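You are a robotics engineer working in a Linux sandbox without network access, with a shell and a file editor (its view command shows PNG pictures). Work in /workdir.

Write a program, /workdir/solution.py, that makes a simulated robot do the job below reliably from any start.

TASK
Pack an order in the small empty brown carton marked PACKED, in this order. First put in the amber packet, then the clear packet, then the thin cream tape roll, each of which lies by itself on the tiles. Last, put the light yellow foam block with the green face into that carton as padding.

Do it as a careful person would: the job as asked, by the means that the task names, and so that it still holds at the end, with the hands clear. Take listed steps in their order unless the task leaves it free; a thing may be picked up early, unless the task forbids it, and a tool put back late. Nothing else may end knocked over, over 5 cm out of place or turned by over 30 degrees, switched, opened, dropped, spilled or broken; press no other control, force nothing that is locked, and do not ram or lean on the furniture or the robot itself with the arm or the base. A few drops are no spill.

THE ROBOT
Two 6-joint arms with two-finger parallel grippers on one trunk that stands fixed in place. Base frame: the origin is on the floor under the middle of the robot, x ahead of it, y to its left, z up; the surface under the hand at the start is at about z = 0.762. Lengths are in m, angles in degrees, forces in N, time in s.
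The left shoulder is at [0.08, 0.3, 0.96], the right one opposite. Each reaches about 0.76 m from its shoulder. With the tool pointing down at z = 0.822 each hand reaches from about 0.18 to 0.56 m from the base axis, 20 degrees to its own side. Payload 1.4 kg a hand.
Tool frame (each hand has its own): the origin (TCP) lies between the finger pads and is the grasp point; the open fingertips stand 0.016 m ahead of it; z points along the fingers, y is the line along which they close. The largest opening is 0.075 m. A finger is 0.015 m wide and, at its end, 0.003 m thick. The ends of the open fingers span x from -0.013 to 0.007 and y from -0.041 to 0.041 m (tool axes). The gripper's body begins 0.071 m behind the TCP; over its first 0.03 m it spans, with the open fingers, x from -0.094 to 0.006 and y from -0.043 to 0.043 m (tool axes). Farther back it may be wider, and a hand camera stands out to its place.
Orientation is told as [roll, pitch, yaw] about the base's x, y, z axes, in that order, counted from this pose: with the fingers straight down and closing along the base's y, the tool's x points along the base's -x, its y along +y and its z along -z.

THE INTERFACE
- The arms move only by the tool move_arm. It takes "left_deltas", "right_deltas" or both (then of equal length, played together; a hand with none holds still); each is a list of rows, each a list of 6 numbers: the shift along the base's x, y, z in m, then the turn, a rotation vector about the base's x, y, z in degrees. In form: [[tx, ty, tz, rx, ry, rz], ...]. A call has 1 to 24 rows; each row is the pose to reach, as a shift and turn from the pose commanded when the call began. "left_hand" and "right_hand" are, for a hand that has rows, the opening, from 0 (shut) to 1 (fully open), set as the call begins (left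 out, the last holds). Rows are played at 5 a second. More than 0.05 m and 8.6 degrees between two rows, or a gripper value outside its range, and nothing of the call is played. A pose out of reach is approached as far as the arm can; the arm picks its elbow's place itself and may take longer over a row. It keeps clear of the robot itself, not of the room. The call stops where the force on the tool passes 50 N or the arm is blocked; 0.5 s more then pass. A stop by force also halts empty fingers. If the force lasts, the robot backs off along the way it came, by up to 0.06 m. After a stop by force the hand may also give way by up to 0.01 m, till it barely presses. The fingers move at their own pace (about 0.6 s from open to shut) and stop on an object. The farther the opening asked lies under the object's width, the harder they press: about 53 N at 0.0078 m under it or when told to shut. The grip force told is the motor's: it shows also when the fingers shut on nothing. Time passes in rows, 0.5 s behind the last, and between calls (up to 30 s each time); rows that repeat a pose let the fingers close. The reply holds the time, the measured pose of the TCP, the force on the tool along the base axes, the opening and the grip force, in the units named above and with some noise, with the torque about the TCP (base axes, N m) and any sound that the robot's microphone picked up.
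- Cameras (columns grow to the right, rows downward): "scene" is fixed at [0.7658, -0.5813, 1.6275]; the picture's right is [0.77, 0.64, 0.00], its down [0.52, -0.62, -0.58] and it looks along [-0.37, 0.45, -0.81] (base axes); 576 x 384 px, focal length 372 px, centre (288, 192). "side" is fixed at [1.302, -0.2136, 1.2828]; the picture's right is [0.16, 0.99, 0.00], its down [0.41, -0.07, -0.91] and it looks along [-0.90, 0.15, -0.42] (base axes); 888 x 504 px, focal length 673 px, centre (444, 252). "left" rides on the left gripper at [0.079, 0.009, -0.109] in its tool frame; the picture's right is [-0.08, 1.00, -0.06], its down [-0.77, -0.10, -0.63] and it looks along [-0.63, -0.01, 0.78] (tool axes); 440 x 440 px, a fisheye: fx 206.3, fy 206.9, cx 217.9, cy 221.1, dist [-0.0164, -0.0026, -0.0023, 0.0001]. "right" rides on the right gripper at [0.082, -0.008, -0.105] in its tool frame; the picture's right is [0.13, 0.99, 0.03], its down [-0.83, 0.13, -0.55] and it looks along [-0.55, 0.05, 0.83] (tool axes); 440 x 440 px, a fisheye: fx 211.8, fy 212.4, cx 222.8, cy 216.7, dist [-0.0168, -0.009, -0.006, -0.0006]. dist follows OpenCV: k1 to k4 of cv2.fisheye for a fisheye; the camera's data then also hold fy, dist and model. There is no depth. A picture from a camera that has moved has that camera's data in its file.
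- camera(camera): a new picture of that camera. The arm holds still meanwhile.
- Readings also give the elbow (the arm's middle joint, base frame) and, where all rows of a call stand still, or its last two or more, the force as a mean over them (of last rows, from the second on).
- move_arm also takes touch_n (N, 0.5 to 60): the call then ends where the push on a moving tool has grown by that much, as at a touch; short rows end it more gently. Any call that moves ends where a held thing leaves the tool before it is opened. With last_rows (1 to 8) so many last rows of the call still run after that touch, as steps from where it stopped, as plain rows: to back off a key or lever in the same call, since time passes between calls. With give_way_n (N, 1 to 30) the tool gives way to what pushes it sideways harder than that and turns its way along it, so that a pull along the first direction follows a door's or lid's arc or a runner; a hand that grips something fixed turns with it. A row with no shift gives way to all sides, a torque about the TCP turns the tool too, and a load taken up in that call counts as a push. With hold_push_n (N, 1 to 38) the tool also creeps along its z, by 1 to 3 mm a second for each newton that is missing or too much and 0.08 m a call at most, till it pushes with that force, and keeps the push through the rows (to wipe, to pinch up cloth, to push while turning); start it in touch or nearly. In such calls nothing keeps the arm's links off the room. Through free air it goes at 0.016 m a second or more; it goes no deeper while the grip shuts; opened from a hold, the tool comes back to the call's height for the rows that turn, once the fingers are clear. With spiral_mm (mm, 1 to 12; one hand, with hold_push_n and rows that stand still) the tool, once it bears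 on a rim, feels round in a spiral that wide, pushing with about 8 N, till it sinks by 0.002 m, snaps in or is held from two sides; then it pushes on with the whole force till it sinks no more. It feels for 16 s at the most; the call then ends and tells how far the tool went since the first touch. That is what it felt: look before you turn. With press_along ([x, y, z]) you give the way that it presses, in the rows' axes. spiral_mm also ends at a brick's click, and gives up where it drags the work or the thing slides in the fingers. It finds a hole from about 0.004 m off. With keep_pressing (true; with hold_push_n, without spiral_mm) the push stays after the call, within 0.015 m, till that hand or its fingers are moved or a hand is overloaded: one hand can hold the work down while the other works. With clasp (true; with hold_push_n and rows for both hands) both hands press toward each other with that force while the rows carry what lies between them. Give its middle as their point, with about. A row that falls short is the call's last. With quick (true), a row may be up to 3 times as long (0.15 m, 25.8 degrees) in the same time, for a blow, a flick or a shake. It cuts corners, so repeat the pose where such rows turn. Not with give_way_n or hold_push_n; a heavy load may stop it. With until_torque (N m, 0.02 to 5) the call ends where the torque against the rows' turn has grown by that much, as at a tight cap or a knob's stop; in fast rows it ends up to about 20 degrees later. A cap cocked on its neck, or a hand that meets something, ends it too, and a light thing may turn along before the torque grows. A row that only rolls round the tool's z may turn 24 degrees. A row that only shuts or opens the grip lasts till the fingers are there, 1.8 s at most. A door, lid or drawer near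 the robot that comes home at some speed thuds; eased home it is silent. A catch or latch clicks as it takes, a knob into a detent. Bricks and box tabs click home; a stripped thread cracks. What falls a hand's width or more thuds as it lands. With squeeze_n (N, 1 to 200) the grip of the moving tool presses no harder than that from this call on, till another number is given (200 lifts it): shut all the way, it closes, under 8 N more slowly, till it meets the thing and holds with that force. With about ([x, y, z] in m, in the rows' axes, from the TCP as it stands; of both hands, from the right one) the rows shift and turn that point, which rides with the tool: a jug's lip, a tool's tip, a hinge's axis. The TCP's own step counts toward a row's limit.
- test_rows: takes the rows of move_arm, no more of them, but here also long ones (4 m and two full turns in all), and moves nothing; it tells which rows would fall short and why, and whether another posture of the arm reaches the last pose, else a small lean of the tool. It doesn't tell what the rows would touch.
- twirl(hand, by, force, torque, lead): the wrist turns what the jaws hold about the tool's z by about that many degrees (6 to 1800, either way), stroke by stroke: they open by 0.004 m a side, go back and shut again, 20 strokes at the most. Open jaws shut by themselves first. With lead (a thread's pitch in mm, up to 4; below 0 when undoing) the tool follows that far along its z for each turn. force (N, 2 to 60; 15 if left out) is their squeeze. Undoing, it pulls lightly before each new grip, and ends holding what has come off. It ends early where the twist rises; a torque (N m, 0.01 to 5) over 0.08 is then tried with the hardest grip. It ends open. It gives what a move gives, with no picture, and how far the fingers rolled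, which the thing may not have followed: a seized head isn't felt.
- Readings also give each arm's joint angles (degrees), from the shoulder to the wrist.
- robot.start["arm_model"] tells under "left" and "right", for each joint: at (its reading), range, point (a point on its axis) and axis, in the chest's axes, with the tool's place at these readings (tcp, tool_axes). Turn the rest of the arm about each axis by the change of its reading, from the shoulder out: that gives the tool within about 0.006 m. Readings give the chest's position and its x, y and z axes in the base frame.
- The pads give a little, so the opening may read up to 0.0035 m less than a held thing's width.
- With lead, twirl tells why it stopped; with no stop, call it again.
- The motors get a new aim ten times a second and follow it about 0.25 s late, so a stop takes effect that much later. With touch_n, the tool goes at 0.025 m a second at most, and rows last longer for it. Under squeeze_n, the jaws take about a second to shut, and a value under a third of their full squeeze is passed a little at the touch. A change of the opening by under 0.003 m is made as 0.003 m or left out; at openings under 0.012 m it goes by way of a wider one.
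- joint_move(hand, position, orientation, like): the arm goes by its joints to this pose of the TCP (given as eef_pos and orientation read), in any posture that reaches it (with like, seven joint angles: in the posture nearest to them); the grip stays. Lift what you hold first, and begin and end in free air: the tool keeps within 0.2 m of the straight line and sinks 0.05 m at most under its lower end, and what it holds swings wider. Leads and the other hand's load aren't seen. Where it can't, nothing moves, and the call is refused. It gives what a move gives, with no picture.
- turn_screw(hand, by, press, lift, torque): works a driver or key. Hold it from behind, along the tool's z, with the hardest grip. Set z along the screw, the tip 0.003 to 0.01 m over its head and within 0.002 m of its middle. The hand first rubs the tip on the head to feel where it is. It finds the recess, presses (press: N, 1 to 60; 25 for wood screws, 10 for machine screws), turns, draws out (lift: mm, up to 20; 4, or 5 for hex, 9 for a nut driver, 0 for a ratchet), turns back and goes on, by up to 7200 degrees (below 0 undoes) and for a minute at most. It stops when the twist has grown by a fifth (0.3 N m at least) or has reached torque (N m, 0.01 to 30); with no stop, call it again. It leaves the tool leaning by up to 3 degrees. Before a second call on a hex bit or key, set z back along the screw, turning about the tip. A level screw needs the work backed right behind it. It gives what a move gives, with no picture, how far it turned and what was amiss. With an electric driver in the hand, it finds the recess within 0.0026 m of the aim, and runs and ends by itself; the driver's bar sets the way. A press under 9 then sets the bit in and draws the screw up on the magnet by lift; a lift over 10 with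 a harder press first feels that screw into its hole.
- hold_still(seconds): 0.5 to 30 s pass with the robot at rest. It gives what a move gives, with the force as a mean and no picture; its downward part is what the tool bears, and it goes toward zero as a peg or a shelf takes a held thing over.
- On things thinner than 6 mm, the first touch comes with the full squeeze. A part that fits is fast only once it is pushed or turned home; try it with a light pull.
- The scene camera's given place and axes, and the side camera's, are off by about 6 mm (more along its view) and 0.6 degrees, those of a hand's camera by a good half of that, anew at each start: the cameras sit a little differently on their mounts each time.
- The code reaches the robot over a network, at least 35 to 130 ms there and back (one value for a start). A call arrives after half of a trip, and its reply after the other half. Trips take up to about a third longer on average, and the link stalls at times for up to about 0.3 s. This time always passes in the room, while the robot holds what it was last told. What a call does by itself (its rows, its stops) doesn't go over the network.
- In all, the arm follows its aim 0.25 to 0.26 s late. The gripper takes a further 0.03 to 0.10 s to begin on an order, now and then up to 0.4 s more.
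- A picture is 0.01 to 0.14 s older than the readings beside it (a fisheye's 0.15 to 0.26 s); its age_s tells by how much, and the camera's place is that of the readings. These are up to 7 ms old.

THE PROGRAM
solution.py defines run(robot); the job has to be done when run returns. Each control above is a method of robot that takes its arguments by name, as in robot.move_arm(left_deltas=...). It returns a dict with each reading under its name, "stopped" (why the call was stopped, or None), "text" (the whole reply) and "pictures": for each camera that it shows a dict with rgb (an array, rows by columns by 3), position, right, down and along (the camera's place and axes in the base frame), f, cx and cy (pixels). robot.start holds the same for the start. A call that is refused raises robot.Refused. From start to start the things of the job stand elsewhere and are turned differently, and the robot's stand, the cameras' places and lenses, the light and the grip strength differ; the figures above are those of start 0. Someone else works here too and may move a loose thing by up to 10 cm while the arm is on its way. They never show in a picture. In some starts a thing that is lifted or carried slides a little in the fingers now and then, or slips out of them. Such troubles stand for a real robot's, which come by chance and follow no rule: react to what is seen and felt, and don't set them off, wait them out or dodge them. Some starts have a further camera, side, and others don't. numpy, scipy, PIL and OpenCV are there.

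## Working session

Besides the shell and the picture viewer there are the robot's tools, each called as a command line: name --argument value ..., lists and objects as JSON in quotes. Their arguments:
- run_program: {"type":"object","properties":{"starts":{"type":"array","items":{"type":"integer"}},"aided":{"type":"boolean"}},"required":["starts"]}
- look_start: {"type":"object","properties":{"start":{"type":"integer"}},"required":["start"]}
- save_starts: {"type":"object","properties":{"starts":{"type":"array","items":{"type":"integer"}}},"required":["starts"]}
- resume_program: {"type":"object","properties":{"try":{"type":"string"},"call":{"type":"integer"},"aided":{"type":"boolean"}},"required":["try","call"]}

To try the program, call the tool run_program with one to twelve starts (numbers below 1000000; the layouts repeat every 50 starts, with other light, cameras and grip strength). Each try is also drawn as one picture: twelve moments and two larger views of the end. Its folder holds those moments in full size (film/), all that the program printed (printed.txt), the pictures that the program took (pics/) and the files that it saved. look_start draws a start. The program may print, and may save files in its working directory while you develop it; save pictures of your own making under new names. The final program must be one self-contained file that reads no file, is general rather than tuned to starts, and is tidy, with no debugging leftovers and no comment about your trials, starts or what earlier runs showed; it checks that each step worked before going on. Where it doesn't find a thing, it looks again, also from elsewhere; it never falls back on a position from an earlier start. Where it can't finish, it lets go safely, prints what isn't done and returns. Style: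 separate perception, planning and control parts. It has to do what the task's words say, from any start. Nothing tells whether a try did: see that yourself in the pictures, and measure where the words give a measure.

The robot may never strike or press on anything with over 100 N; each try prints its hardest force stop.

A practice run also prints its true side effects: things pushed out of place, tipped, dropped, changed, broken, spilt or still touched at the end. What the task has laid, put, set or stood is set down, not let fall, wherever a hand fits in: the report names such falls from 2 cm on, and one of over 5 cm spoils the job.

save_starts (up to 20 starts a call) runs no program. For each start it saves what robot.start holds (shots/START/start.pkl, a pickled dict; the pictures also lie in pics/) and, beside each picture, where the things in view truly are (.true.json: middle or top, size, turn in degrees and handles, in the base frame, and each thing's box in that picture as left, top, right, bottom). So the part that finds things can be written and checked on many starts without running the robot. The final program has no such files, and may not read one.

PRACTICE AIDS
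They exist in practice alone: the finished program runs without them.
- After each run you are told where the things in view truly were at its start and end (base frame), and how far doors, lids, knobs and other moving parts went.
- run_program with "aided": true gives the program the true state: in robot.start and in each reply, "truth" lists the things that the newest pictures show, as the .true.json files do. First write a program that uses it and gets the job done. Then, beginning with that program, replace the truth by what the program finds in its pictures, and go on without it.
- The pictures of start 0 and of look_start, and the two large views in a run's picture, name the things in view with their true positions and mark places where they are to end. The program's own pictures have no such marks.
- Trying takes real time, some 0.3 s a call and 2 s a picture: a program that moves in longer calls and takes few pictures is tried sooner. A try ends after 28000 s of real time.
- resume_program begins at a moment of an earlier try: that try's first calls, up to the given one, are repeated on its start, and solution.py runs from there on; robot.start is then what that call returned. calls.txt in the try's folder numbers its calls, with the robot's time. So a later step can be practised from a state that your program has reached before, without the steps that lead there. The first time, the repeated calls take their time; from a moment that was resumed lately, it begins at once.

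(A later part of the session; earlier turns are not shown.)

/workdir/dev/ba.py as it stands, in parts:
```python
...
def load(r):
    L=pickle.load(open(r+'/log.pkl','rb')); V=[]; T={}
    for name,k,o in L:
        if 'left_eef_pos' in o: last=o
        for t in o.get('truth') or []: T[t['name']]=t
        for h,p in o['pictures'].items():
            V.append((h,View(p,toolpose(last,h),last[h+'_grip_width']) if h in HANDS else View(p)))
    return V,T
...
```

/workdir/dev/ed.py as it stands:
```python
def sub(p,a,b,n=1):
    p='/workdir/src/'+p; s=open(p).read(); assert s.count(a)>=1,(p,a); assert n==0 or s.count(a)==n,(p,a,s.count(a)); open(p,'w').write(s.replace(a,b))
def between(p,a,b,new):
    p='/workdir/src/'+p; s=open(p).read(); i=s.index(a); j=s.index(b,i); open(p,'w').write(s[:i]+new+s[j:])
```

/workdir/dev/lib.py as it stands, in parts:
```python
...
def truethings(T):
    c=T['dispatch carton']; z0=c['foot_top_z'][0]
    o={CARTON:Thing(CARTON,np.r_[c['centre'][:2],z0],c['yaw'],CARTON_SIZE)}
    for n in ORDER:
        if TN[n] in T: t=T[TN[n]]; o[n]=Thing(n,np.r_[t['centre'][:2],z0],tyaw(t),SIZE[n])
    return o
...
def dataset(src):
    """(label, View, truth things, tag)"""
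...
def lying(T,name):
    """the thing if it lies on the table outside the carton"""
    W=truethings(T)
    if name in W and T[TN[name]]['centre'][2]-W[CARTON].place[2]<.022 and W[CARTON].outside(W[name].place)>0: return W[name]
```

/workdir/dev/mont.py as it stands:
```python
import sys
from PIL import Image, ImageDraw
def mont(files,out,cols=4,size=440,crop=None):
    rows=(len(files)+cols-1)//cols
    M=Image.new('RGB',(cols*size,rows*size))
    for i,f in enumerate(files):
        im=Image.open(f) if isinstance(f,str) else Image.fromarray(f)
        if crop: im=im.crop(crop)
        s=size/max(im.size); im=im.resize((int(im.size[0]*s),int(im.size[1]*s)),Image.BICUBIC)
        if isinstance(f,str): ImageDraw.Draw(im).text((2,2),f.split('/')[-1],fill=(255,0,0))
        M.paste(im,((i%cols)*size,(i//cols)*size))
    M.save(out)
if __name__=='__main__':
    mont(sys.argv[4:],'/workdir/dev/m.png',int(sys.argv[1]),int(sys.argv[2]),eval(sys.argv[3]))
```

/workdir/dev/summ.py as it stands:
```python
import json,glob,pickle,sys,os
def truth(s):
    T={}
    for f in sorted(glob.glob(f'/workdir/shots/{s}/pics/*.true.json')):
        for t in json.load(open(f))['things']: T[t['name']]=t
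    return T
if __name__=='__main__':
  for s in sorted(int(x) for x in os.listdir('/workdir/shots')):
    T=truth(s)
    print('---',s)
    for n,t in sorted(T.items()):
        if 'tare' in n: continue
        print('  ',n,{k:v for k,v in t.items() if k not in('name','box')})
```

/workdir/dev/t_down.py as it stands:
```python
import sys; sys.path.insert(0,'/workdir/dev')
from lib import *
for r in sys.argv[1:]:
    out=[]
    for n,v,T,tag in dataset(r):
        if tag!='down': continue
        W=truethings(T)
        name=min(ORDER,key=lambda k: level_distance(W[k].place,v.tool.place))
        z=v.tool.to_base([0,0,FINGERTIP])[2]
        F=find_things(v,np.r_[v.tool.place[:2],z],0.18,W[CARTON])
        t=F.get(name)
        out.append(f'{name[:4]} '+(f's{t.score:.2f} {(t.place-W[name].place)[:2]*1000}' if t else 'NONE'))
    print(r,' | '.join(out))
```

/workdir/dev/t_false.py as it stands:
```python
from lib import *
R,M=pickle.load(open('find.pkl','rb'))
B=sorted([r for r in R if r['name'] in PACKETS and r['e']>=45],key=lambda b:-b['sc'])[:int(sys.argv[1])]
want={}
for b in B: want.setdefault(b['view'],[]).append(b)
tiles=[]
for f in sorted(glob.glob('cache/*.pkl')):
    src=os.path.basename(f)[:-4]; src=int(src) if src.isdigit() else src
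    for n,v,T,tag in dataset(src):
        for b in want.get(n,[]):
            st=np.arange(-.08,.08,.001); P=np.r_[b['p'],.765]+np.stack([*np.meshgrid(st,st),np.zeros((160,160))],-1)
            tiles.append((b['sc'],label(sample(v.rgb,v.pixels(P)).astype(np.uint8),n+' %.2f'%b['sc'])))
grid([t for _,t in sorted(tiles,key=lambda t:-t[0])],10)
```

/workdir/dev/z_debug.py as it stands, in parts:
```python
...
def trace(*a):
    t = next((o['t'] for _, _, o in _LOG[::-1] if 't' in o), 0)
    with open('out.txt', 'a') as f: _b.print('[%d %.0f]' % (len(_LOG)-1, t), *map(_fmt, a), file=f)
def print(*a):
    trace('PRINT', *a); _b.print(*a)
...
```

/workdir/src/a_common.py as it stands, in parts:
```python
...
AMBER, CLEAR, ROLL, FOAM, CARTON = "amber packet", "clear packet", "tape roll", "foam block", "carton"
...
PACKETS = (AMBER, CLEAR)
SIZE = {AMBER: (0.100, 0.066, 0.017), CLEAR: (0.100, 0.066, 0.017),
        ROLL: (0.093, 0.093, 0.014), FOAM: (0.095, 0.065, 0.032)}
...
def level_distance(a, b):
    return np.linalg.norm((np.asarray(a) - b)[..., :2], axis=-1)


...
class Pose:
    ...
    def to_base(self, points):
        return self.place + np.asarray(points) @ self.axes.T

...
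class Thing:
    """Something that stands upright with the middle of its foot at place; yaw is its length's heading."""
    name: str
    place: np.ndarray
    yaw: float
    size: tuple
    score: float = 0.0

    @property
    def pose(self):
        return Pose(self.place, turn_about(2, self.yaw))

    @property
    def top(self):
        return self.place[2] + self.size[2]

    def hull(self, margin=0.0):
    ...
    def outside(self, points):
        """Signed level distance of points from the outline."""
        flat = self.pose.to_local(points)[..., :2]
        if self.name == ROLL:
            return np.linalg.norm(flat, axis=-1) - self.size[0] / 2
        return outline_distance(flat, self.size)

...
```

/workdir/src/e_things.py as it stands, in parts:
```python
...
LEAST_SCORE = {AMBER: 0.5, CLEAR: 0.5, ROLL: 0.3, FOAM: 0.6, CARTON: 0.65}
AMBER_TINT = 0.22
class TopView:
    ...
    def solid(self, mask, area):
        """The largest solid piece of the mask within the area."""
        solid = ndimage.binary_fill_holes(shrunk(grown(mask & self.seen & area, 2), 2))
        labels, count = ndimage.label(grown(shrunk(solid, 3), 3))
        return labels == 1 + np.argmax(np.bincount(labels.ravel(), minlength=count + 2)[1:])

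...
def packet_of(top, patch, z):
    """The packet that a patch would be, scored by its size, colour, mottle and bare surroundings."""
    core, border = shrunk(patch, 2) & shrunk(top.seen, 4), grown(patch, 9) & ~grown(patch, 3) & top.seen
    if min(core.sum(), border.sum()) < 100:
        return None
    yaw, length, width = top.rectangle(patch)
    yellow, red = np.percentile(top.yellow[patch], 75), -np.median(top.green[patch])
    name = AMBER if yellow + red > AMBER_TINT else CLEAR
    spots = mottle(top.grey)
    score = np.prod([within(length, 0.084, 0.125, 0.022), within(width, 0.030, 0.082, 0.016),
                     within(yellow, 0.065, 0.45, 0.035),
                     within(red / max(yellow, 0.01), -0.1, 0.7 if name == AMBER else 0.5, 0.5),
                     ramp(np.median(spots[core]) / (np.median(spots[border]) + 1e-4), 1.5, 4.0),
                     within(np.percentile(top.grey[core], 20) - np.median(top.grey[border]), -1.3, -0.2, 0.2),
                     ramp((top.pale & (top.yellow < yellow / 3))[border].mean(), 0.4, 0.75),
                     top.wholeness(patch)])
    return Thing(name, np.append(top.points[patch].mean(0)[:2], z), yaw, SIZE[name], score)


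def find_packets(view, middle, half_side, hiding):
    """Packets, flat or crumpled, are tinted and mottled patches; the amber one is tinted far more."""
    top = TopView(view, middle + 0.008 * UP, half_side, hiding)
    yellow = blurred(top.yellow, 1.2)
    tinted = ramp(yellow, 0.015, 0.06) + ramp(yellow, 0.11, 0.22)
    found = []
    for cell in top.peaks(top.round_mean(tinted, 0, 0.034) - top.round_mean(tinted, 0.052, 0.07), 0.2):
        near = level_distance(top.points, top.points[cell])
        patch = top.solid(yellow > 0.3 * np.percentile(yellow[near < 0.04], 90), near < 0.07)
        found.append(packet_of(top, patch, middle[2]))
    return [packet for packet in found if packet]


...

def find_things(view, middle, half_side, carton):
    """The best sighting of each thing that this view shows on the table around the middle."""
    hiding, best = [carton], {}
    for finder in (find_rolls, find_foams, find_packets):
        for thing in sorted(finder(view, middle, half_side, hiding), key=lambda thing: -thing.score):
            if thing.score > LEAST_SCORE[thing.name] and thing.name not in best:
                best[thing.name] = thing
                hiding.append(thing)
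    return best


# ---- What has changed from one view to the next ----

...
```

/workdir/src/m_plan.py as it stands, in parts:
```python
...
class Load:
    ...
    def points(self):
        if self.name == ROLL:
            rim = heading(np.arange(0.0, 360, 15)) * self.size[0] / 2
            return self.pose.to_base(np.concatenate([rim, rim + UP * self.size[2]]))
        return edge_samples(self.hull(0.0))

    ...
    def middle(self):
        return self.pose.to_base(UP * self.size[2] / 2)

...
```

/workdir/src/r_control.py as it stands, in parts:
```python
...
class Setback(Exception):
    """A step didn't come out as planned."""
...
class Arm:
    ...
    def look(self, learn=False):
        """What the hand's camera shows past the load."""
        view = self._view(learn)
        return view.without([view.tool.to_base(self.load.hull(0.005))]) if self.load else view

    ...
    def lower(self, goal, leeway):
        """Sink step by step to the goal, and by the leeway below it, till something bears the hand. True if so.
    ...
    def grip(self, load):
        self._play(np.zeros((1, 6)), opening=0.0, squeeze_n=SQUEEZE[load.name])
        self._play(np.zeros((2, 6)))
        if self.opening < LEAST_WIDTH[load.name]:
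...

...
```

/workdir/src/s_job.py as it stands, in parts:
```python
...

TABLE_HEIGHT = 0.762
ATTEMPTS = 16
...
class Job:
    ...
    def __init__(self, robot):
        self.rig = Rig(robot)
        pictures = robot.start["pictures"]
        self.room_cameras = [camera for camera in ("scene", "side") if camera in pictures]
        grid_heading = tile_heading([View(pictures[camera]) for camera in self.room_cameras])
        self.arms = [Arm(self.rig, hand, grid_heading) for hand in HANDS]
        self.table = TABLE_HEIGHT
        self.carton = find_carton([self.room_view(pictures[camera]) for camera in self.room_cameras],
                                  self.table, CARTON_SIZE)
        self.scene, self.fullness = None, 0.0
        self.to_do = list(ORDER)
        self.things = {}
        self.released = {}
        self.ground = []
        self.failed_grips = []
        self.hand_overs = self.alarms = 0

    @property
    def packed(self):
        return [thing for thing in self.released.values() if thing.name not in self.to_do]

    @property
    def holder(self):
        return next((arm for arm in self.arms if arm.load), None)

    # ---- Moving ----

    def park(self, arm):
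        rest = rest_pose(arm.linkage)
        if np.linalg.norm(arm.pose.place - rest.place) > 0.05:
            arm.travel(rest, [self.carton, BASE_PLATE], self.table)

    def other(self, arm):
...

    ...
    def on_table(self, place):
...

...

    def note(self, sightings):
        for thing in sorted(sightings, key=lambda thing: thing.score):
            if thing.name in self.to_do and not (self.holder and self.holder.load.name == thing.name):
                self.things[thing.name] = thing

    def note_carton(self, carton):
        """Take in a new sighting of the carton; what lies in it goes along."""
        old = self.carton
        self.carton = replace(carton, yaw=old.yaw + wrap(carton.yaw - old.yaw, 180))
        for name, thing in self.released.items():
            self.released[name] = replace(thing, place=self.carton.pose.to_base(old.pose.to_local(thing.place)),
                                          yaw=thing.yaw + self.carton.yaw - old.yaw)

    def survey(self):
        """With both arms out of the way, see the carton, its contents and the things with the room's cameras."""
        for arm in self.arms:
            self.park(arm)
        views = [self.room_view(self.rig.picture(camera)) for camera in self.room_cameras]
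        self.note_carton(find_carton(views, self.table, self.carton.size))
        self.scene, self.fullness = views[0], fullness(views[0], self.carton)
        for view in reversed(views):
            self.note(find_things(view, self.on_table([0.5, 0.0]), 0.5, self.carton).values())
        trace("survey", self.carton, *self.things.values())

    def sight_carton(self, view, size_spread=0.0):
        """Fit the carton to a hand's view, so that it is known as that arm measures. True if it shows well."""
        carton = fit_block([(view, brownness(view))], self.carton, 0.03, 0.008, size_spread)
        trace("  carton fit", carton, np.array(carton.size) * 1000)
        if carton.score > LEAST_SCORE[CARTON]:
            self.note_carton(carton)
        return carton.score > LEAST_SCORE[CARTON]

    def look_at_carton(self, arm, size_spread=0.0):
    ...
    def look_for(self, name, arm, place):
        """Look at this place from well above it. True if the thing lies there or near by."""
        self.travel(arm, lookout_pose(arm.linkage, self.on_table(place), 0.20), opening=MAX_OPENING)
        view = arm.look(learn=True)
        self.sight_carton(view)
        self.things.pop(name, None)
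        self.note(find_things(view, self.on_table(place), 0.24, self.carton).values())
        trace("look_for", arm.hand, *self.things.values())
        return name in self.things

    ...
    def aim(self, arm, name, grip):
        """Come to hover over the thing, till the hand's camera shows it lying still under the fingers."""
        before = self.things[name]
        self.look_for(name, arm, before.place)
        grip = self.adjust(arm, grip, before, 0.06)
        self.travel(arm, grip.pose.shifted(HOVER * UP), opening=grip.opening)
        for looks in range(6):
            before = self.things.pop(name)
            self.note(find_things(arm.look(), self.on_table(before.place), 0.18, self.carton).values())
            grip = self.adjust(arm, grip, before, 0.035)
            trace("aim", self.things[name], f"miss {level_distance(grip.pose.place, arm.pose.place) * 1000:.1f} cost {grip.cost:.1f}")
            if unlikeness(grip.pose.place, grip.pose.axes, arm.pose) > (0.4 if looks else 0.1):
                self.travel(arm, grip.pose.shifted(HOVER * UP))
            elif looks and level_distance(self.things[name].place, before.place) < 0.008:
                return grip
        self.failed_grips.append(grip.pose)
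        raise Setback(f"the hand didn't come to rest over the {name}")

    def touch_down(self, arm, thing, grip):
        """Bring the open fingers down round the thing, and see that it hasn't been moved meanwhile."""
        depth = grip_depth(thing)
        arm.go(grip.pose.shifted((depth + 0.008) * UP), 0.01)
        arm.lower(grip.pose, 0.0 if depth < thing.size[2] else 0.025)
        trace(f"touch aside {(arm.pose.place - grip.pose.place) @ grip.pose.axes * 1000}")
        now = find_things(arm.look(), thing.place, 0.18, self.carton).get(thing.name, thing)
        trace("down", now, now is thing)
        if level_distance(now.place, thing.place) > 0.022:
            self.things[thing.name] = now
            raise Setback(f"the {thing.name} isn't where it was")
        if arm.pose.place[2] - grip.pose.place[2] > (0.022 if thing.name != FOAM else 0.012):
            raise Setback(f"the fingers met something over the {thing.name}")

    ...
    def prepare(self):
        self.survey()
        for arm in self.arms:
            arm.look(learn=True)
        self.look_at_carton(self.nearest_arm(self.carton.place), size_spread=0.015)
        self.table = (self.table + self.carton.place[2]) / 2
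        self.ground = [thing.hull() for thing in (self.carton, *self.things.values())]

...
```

View /workdir/dev/m.png

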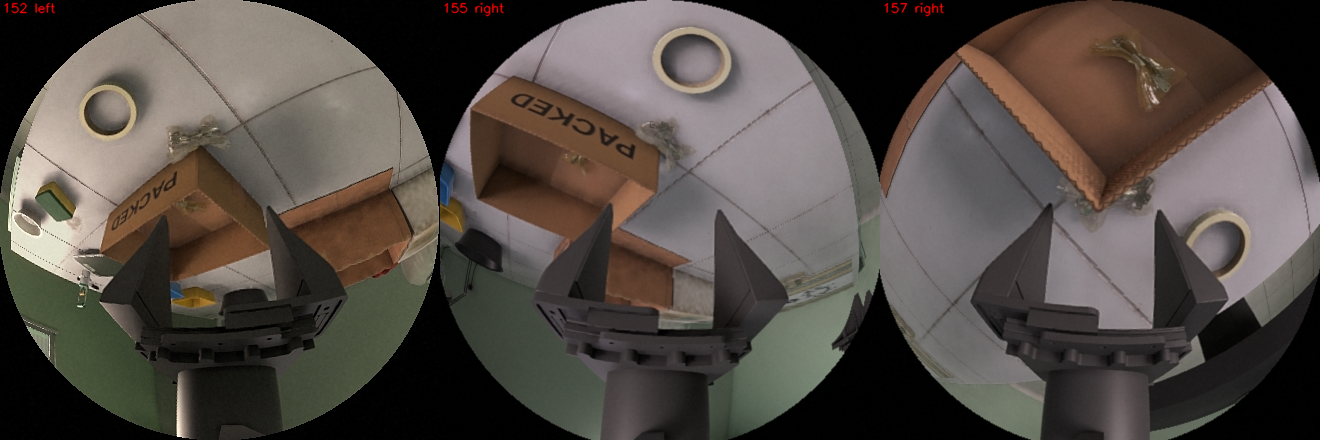

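```bash
cd /workdir && cat > dev/t_tint.py <<'E'
import sys,re; sys.path.insert(0,'/workdir/dev')
import lib
from lib import *
orig=lib.packet_of; seen=[]
def spy(top,patch,z):
    t=orig(top,patch,z)
    if t and t.score>.5: seen.append((t,np.percentile(top.yellow[patch], 75)-np.median(top.green[patch])))
    return t
lib.packet_of=spy
R={}
for r in sys.argv[1:]:
    for n,v,T,tag in dataset(int(r) if r.isdigit() else r):
        if not(r.isdigit() and v.tool or 'look_for look' in tag): continue
        W=truethings(T); A={k:lying(T,k) for k in PACKETS}
        if not any(A.values()): continue
        seen.clear(); find_packets(v,np.mean([a.place for a in A.values() if a],0),.2,[W[CARTON]])
        for t,x in seen:
            for k,a in A.items():
                if a and level_distance(a.place,t.place)<.04: R.setdefault(k,[]).append((round(float(x),2),n))
print('amber',len(R[AMBER]),sorted(R[AMBER])[:6],np.median([x for x,n in R[AMBER]])); print('clear',len(R[CLEAR]),sorted(R[CLEAR])[-6:],sorted(R[CLEAR])[:3],np.median([x for x,n in R[CLEAR]]))
E
python3 dev/t_tint.py $(ls shots) & python3 dev/t_tint.py $(ls runs | grep -e ^015 -e ^008 -e ^016 -e ^017); wait
```

```text
amber 16 [(0.29, '18le'), (0.32, '14le'), (0.32, '68le'), (0.33, '60le'), (0.34, '60ri'), (0.36, '15le')] 0.365
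clear 43 [(0.15, '9le'), (0.16, '16le'), (0.16, '55le'), (0.17, '19le'), (0.17, '53le'), (0.2, '10le')] [(0.09, '0le'), (0.09, '59le'), (0.09, '63le')] 0.12
amber 45 [(0.21, '08/5ri44'), (0.24, '08/5le11'), (0.25, '16/52ri59'), (0.26, '08/5le50'), (0.26, '16/18le11'), (0.27, '15/12le11')] 0.32
clear 117 [(0.15, '17/55le80'), (0.16, '16/19le11'), (0.16, '17/55le84'), (0.18, '08/10le11'), (0.18, '08/10le30'), (0.19, '15/10le11')] [(0.08, '15/8ri61'), (0.08, '16/53ri63'), (0.09, '08/5ri44')] 0.12
```

```bash
cd /workdir && python3 - <<'E'
import sys; sys.path.insert(0,'dev')
from ed import *
p='a_common.py'
sub(p,"    score: float = 0.0\n","    score: float = 0.0\n    tint: float = 0.0\n")
p='e_things.py'
sub(p,"yaw, SIZE[name], score)","yaw, SIZE[name], score, yellow + red)")
sub(p,'''        patch = top.solid(yellow > 0.3 * np.percentile(yellow[near < 0.04], 90), near < 0.07)
        found.append(packet_of(top, patch, middle[2]))
    return [packet for packet in found if packet]
''','''        for share in (0.3, 0.5):
            patch = top.solid(yellow > share * np.percentile(yellow[near < 0.04], 90), near < 0.07)
            packet = packet_of(top, patch, middle[2])
            if packet and packet.score > LEAST_SCORE[packet.name]:
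                found.append(packet)
                break
    return found


def name_packets(packets, expected):
    """Of two unlike packets the more tinted is amber; else its tint tells, and which one was last seen there."""
    if AMBER not in expected:
        return [replace(packet, name=CLEAR) for packet in packets]
    tints, named = sorted(packet.tint for packet in packets[:2]), []
    for packet in packets:
        if tints[-1] > 1.5 * tints[0] > 0:
            limit = np.sqrt(tints[0] * tints[-1]) / AMBER_TINT
        else:
            limit = np.prod([factor for name, factor in ((AMBER, 0.75), (CLEAR, 1.33))
                             if expected.get(name) and level_distance(expected[name].place, packet.place) < 0.05])
        named.append(replace(packet, name=AMBER if packet.tint > AMBER_TINT * np.clip(limit, 0.75, 1.6) else CLEAR))
    return named
''')
between(p,"def find_things","# ---- What has changed",'''def find_things(view, middle, half_side, carton, expected):
    """The best sighting of each expected thing on the table around the middle.

    expected gives, by name, how each was last seen, or None.
    """
    found = []
    for finder, most in ((find_rolls, 1), (find_foams, 1), (find_packets, 3)):
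        kept = []
        for thing in sorted(finder(view, middle, half_side, [carton, *found]), key=lambda thing: -thing.score):
            if thing.score > LEAST_SCORE[thing.name] and all(other.outside(thing.place) > 0 for other in kept):
                kept.append(thing)
        found += name_packets(kept[:most], expected) if finder is find_packets else kept[:most]
    return {thing.name: thing for thing in reversed(found) if thing.name in expected}


''')
p='s_job.py'
between(p,"    def note(self","    def note_carton",'''    def find(self, view, place, half_side):
        """Those things still to be taken that the view shows round this place."""
        held = self.holder and self.holder.load.name
        expected = {name: self.things.get(name) for name in self.to_do if name != held}
        return find_things(view, self.on_table(place), half_side, self.carton, expected)

''')
sub(p,"self.note(find_things(view, self.on_table([0.5, 0.0]), 0.5, self.carton).values())","self.things.update(self.find(view, (0.5, 0.0), 0.5))")
sub(p,'''        self.things.pop(name, None)
        self.note(find_things(view, self.on_table(place), 0.24, self.carton).values())
''','''        found = self.find(view, place, 0.24)
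        self.things.pop(name, None)
        self.things.update(found)
''')
sub(p,'''        for looks in range(6):
            before = self.things.pop(name)
            self.note(find_things(arm.look(), self.on_table(before.place), 0.18, self.carton).values())
''','''        for looks in range(6):
            before = self.things[name]
            found = self.find(arm.look(), before.place, 0.18)
            self.things.update(found)
            if name not in found and not self.failed_grips:
                self.failed_grips.append(grip.pose)
                raise Setback(f"the {name} doesn't show under the hand")
''')
sub(p,'''        """Come to hover over the thing, till the hand's camera shows it lying still under the fingers."""
''','''        """Come to hover over the thing, till the hand's camera shows it lying still under the fingers.

        The carton may hide it from there, so in a second attempt the sighting from high above has to do.
        """
''')
sub(p,"find_things(arm.look(), thing.place, 0.18, self.carton).get(thing.name, thing)","self.find(arm.look(), thing.place, 0.18).get(thing.name, thing)")
sub(p,"        self.table = TABLE_HEIGHT\n","        self.table_heights = [ROUGH_TABLE_HEIGHT]\n")
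sub(p,"TABLE_HEIGHT = 0.762","ROUGH_TABLE_HEIGHT = 0.762")
sub(p,'''    @property
    def packed(self):''','''    @property
    def table(self):
        """The table's height, from the sightings of the carton's foot and the fingertips' touches so far."""
        return np.median(self.table_heights)

    @property
    def packed(self):''')
sub(p,"        self.table = (self.table + self.carton.place[2]) / 2\n","")
sub(p,'''            self.note_carton(carton)
        return''','''            self.note_carton(carton)
            self.table_heights.append(carton.place[2])
        return''')
sub(p,'''        arm.lower(grip.pose, 0.0 if depth < thing.size[2] else 0.025)
''','''        if arm.lower(grip.pose, 0.0 if depth < thing.size[2] else 0.025):
            self.table_heights.append(arm.pose.to_base(arm.points())[:, 2].min())
        trace(f"table {self.table:.4f} {self.table_heights[-1]:.4f}")
''')
E
grep -n "self.note(" src/*.py; sed -i 's/find_things(\([^()]*\(([^()]*)[^()]*\)*\))/find_things(\1,dict.fromkeys(ORDER))/' dev/t_find.py dev/t_false.py dev/t_down.py; grep -n find_things dev/t_find.py dev/t_false.py; cat dev/t_find.py
```

```text
from lib import *
from multiprocessing import Pool
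cv2.setNumThreads(1)
def work(src):
    R=[];M=[]
    for name,v,T,tag in dataset(src):
        if tag in ('above','down','lifted','placed','left') or 'put_in' in tag: continue
        W=truethings(T); mid=np.array([.5,-.05,W[CARTON].place[2]])
        C=fit_block([(v,brownness(v))],W[CARTON],.02,.003); hid=[C if C.score>.6 else W[CARTON]]
        Ro=find_rolls(v,mid,.45,hid); hid+=[r for r in Ro if r.score>LEAST_SCORE[ROLL]]
        F=find_foams(v,mid,.45,hid); hid+=[f for f in F if f.score>LEAST_SCORE[FOAM]]
        A=F+Ro+find_packets(v,mid,.45,hid)
        for t in A:
            w=min([W[n] for n in (PACKETS if t.name in PACKETS else [t.name]) if n in W],key=lambda w:level_distance(t.place,w.place),default=W[CARTON])
            R.append(dict(view=name,name=w.name,e=level_distance(t.place,w.place)*1000,dy=abs(wrap(t.yaw-w.yaw,180)),p=t.place[:2].round(2).tolist(),sc=t.score,right=float(t.name==w.name)))
        for n in ORDER:
            w=lying(T,n)
            if w is None: continue
            seen=TopView(v,w.place,.05,hid[:1]).seen.mean()
            if seen>.95 and (v.tool is not None or not isinstance(src,int) or n in PACKETS):
                M.append((n,name,max([t.score for t in A if t.name==n and level_distance(t.place,w.place)<.045]+[0])))
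    return R,M
if __name__=='__main__':
    srcs=shots()+[os.path.basename(os.path.dirname(f)) for f in sorted(glob.glob('/workdir/runs/*/log.pkl')) if int(f.split('/')[3][:3])>=6]
    if len(sys.argv)>2: srcs=[s for s in srcs if str(s).startswith(sys.argv[2])]
    out=Pool(2).map(work,srcs,1); R=sum((o[0] for o in out),[]); M=sum((o[1] for o in out),[])
    pickle.dump((R,M),open('/workdir/dev/find.pkl','wb'))
    for n in [ORDER[int(c)] for c in sys.argv[1]]:
        G=[r for r in R if r['name']==n and r['e']<45 and r['sc']>LEAST_SCORE[n]]; B=[r for r in R if r['name']==n and r['e']>=45]
        print('==',n,len(G),len(B))
        for k in G[0]:
            if k not in('view','name','p'): print('   ',k,' '.join('%.3f'%x for x in np.percentile([g[k] for g in G],(0,2,10,50,90,98,100))))
        for b in sorted(B,key=lambda b:-b['sc'])[:10]: print('  FALSE',b['view'],b['p'],' '.join('%s %.3f'%(k,x) for k,x in b.items() if k not in('view','name','p','dy','e')))
        print('  WEAK of',sum(m[0]==n for m in M),[(m[1],round(float(m[2]),2)) for m in M if m[0]==n and m[2]<.7])
```

```bash
cd /workdir; ls; ls src dev runs; wc -l src/*; cat dev/build.sh
```

```text
dev
old
pics
runs
shots
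solution.py
src
start0
dev:
ba.py
ba2.py
build.sh
cache
e1.py
e2.py
e3.py
e4.py
e5.py
e6.py
e7.py
ed.py
explib.py
find.pkl
geo.py
joint.pkl
kin0.py
lib.py
m.png
m0.png
m1.png
m2.png
m3.png
mont.py
o.sh
pairs.pkl
pnp.pkl
pnp.txt
quiet.py
st.py
st.sh
summ.py
summ2.py
t_cal.py
t_carton.py
t_cmd.py
t_cmove.py
t_cmove2.py
t_col.py
t_cont.py
t_cont2.py
t_cont3.py
t_cpush.py
t_crop.py
t_down.py
t_entry.py
t_ev.py
t_false.py
t_find.py
t_joint.py
t_lag.py
t_level.py
t_low.py
t_model.py
t_moved.py
t_off.py
t_pairs.py
t_pairs2.py
t_plan.py
t_plate.py
t_pnp.py
t_res.py
t_shade.py
t_show.py
t_skew.py
t_slide.py
t_tint.py
t_tip.py
t_v.py
t_why.py
z_debug.py

runs:
002_start0
003_start2
003_start3
004_start10
004_start11
004_start6
005_start10
006_start0
006_start2
006_start3
008_start0
008_start1
008_start10
008_start4
008_start5
008_start6
009_start10
010_start10
010_start3
010_start6
011_start10
012_start10
013_start10
014_start10
015_start10
015_start11
015_start12
015_start13
015_start14
015_start7
015_start8
015_start9
016_start15
016_start16
016_start17
016_start18
016_start19
016_start52
016_start53
016_start9
017_start54
017_start55
017_start58
017_start61

src:
a_common.py
a_kin.py
b_view.py
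c_level.py
d_carton.py
e_things.py
m_plan.py
r_control.py
s_job.py
y_end.py
  157 src/a_common.py
   67 src/a_kin.py
  119 src/b_view.py
  147 src/c_level.py
  128 src/d_carton.py
  226 src/e_things.py
  337 src/m_plan.py
  205 src/r_control.py
  373 src/s_job.py
    2 src/y_end.py
 1761 total
#!/bin/sh
cd /workdir
cat src/[a-y]_*.py dev/z_debug.py > solution.py
echo "_SNAP = ${1:-True}" >> solution.py
echo "_FAULT = ${2:-None}" >> solution.py
python3 -c "import ast;ast.parse(open('solution.py').read())"
```

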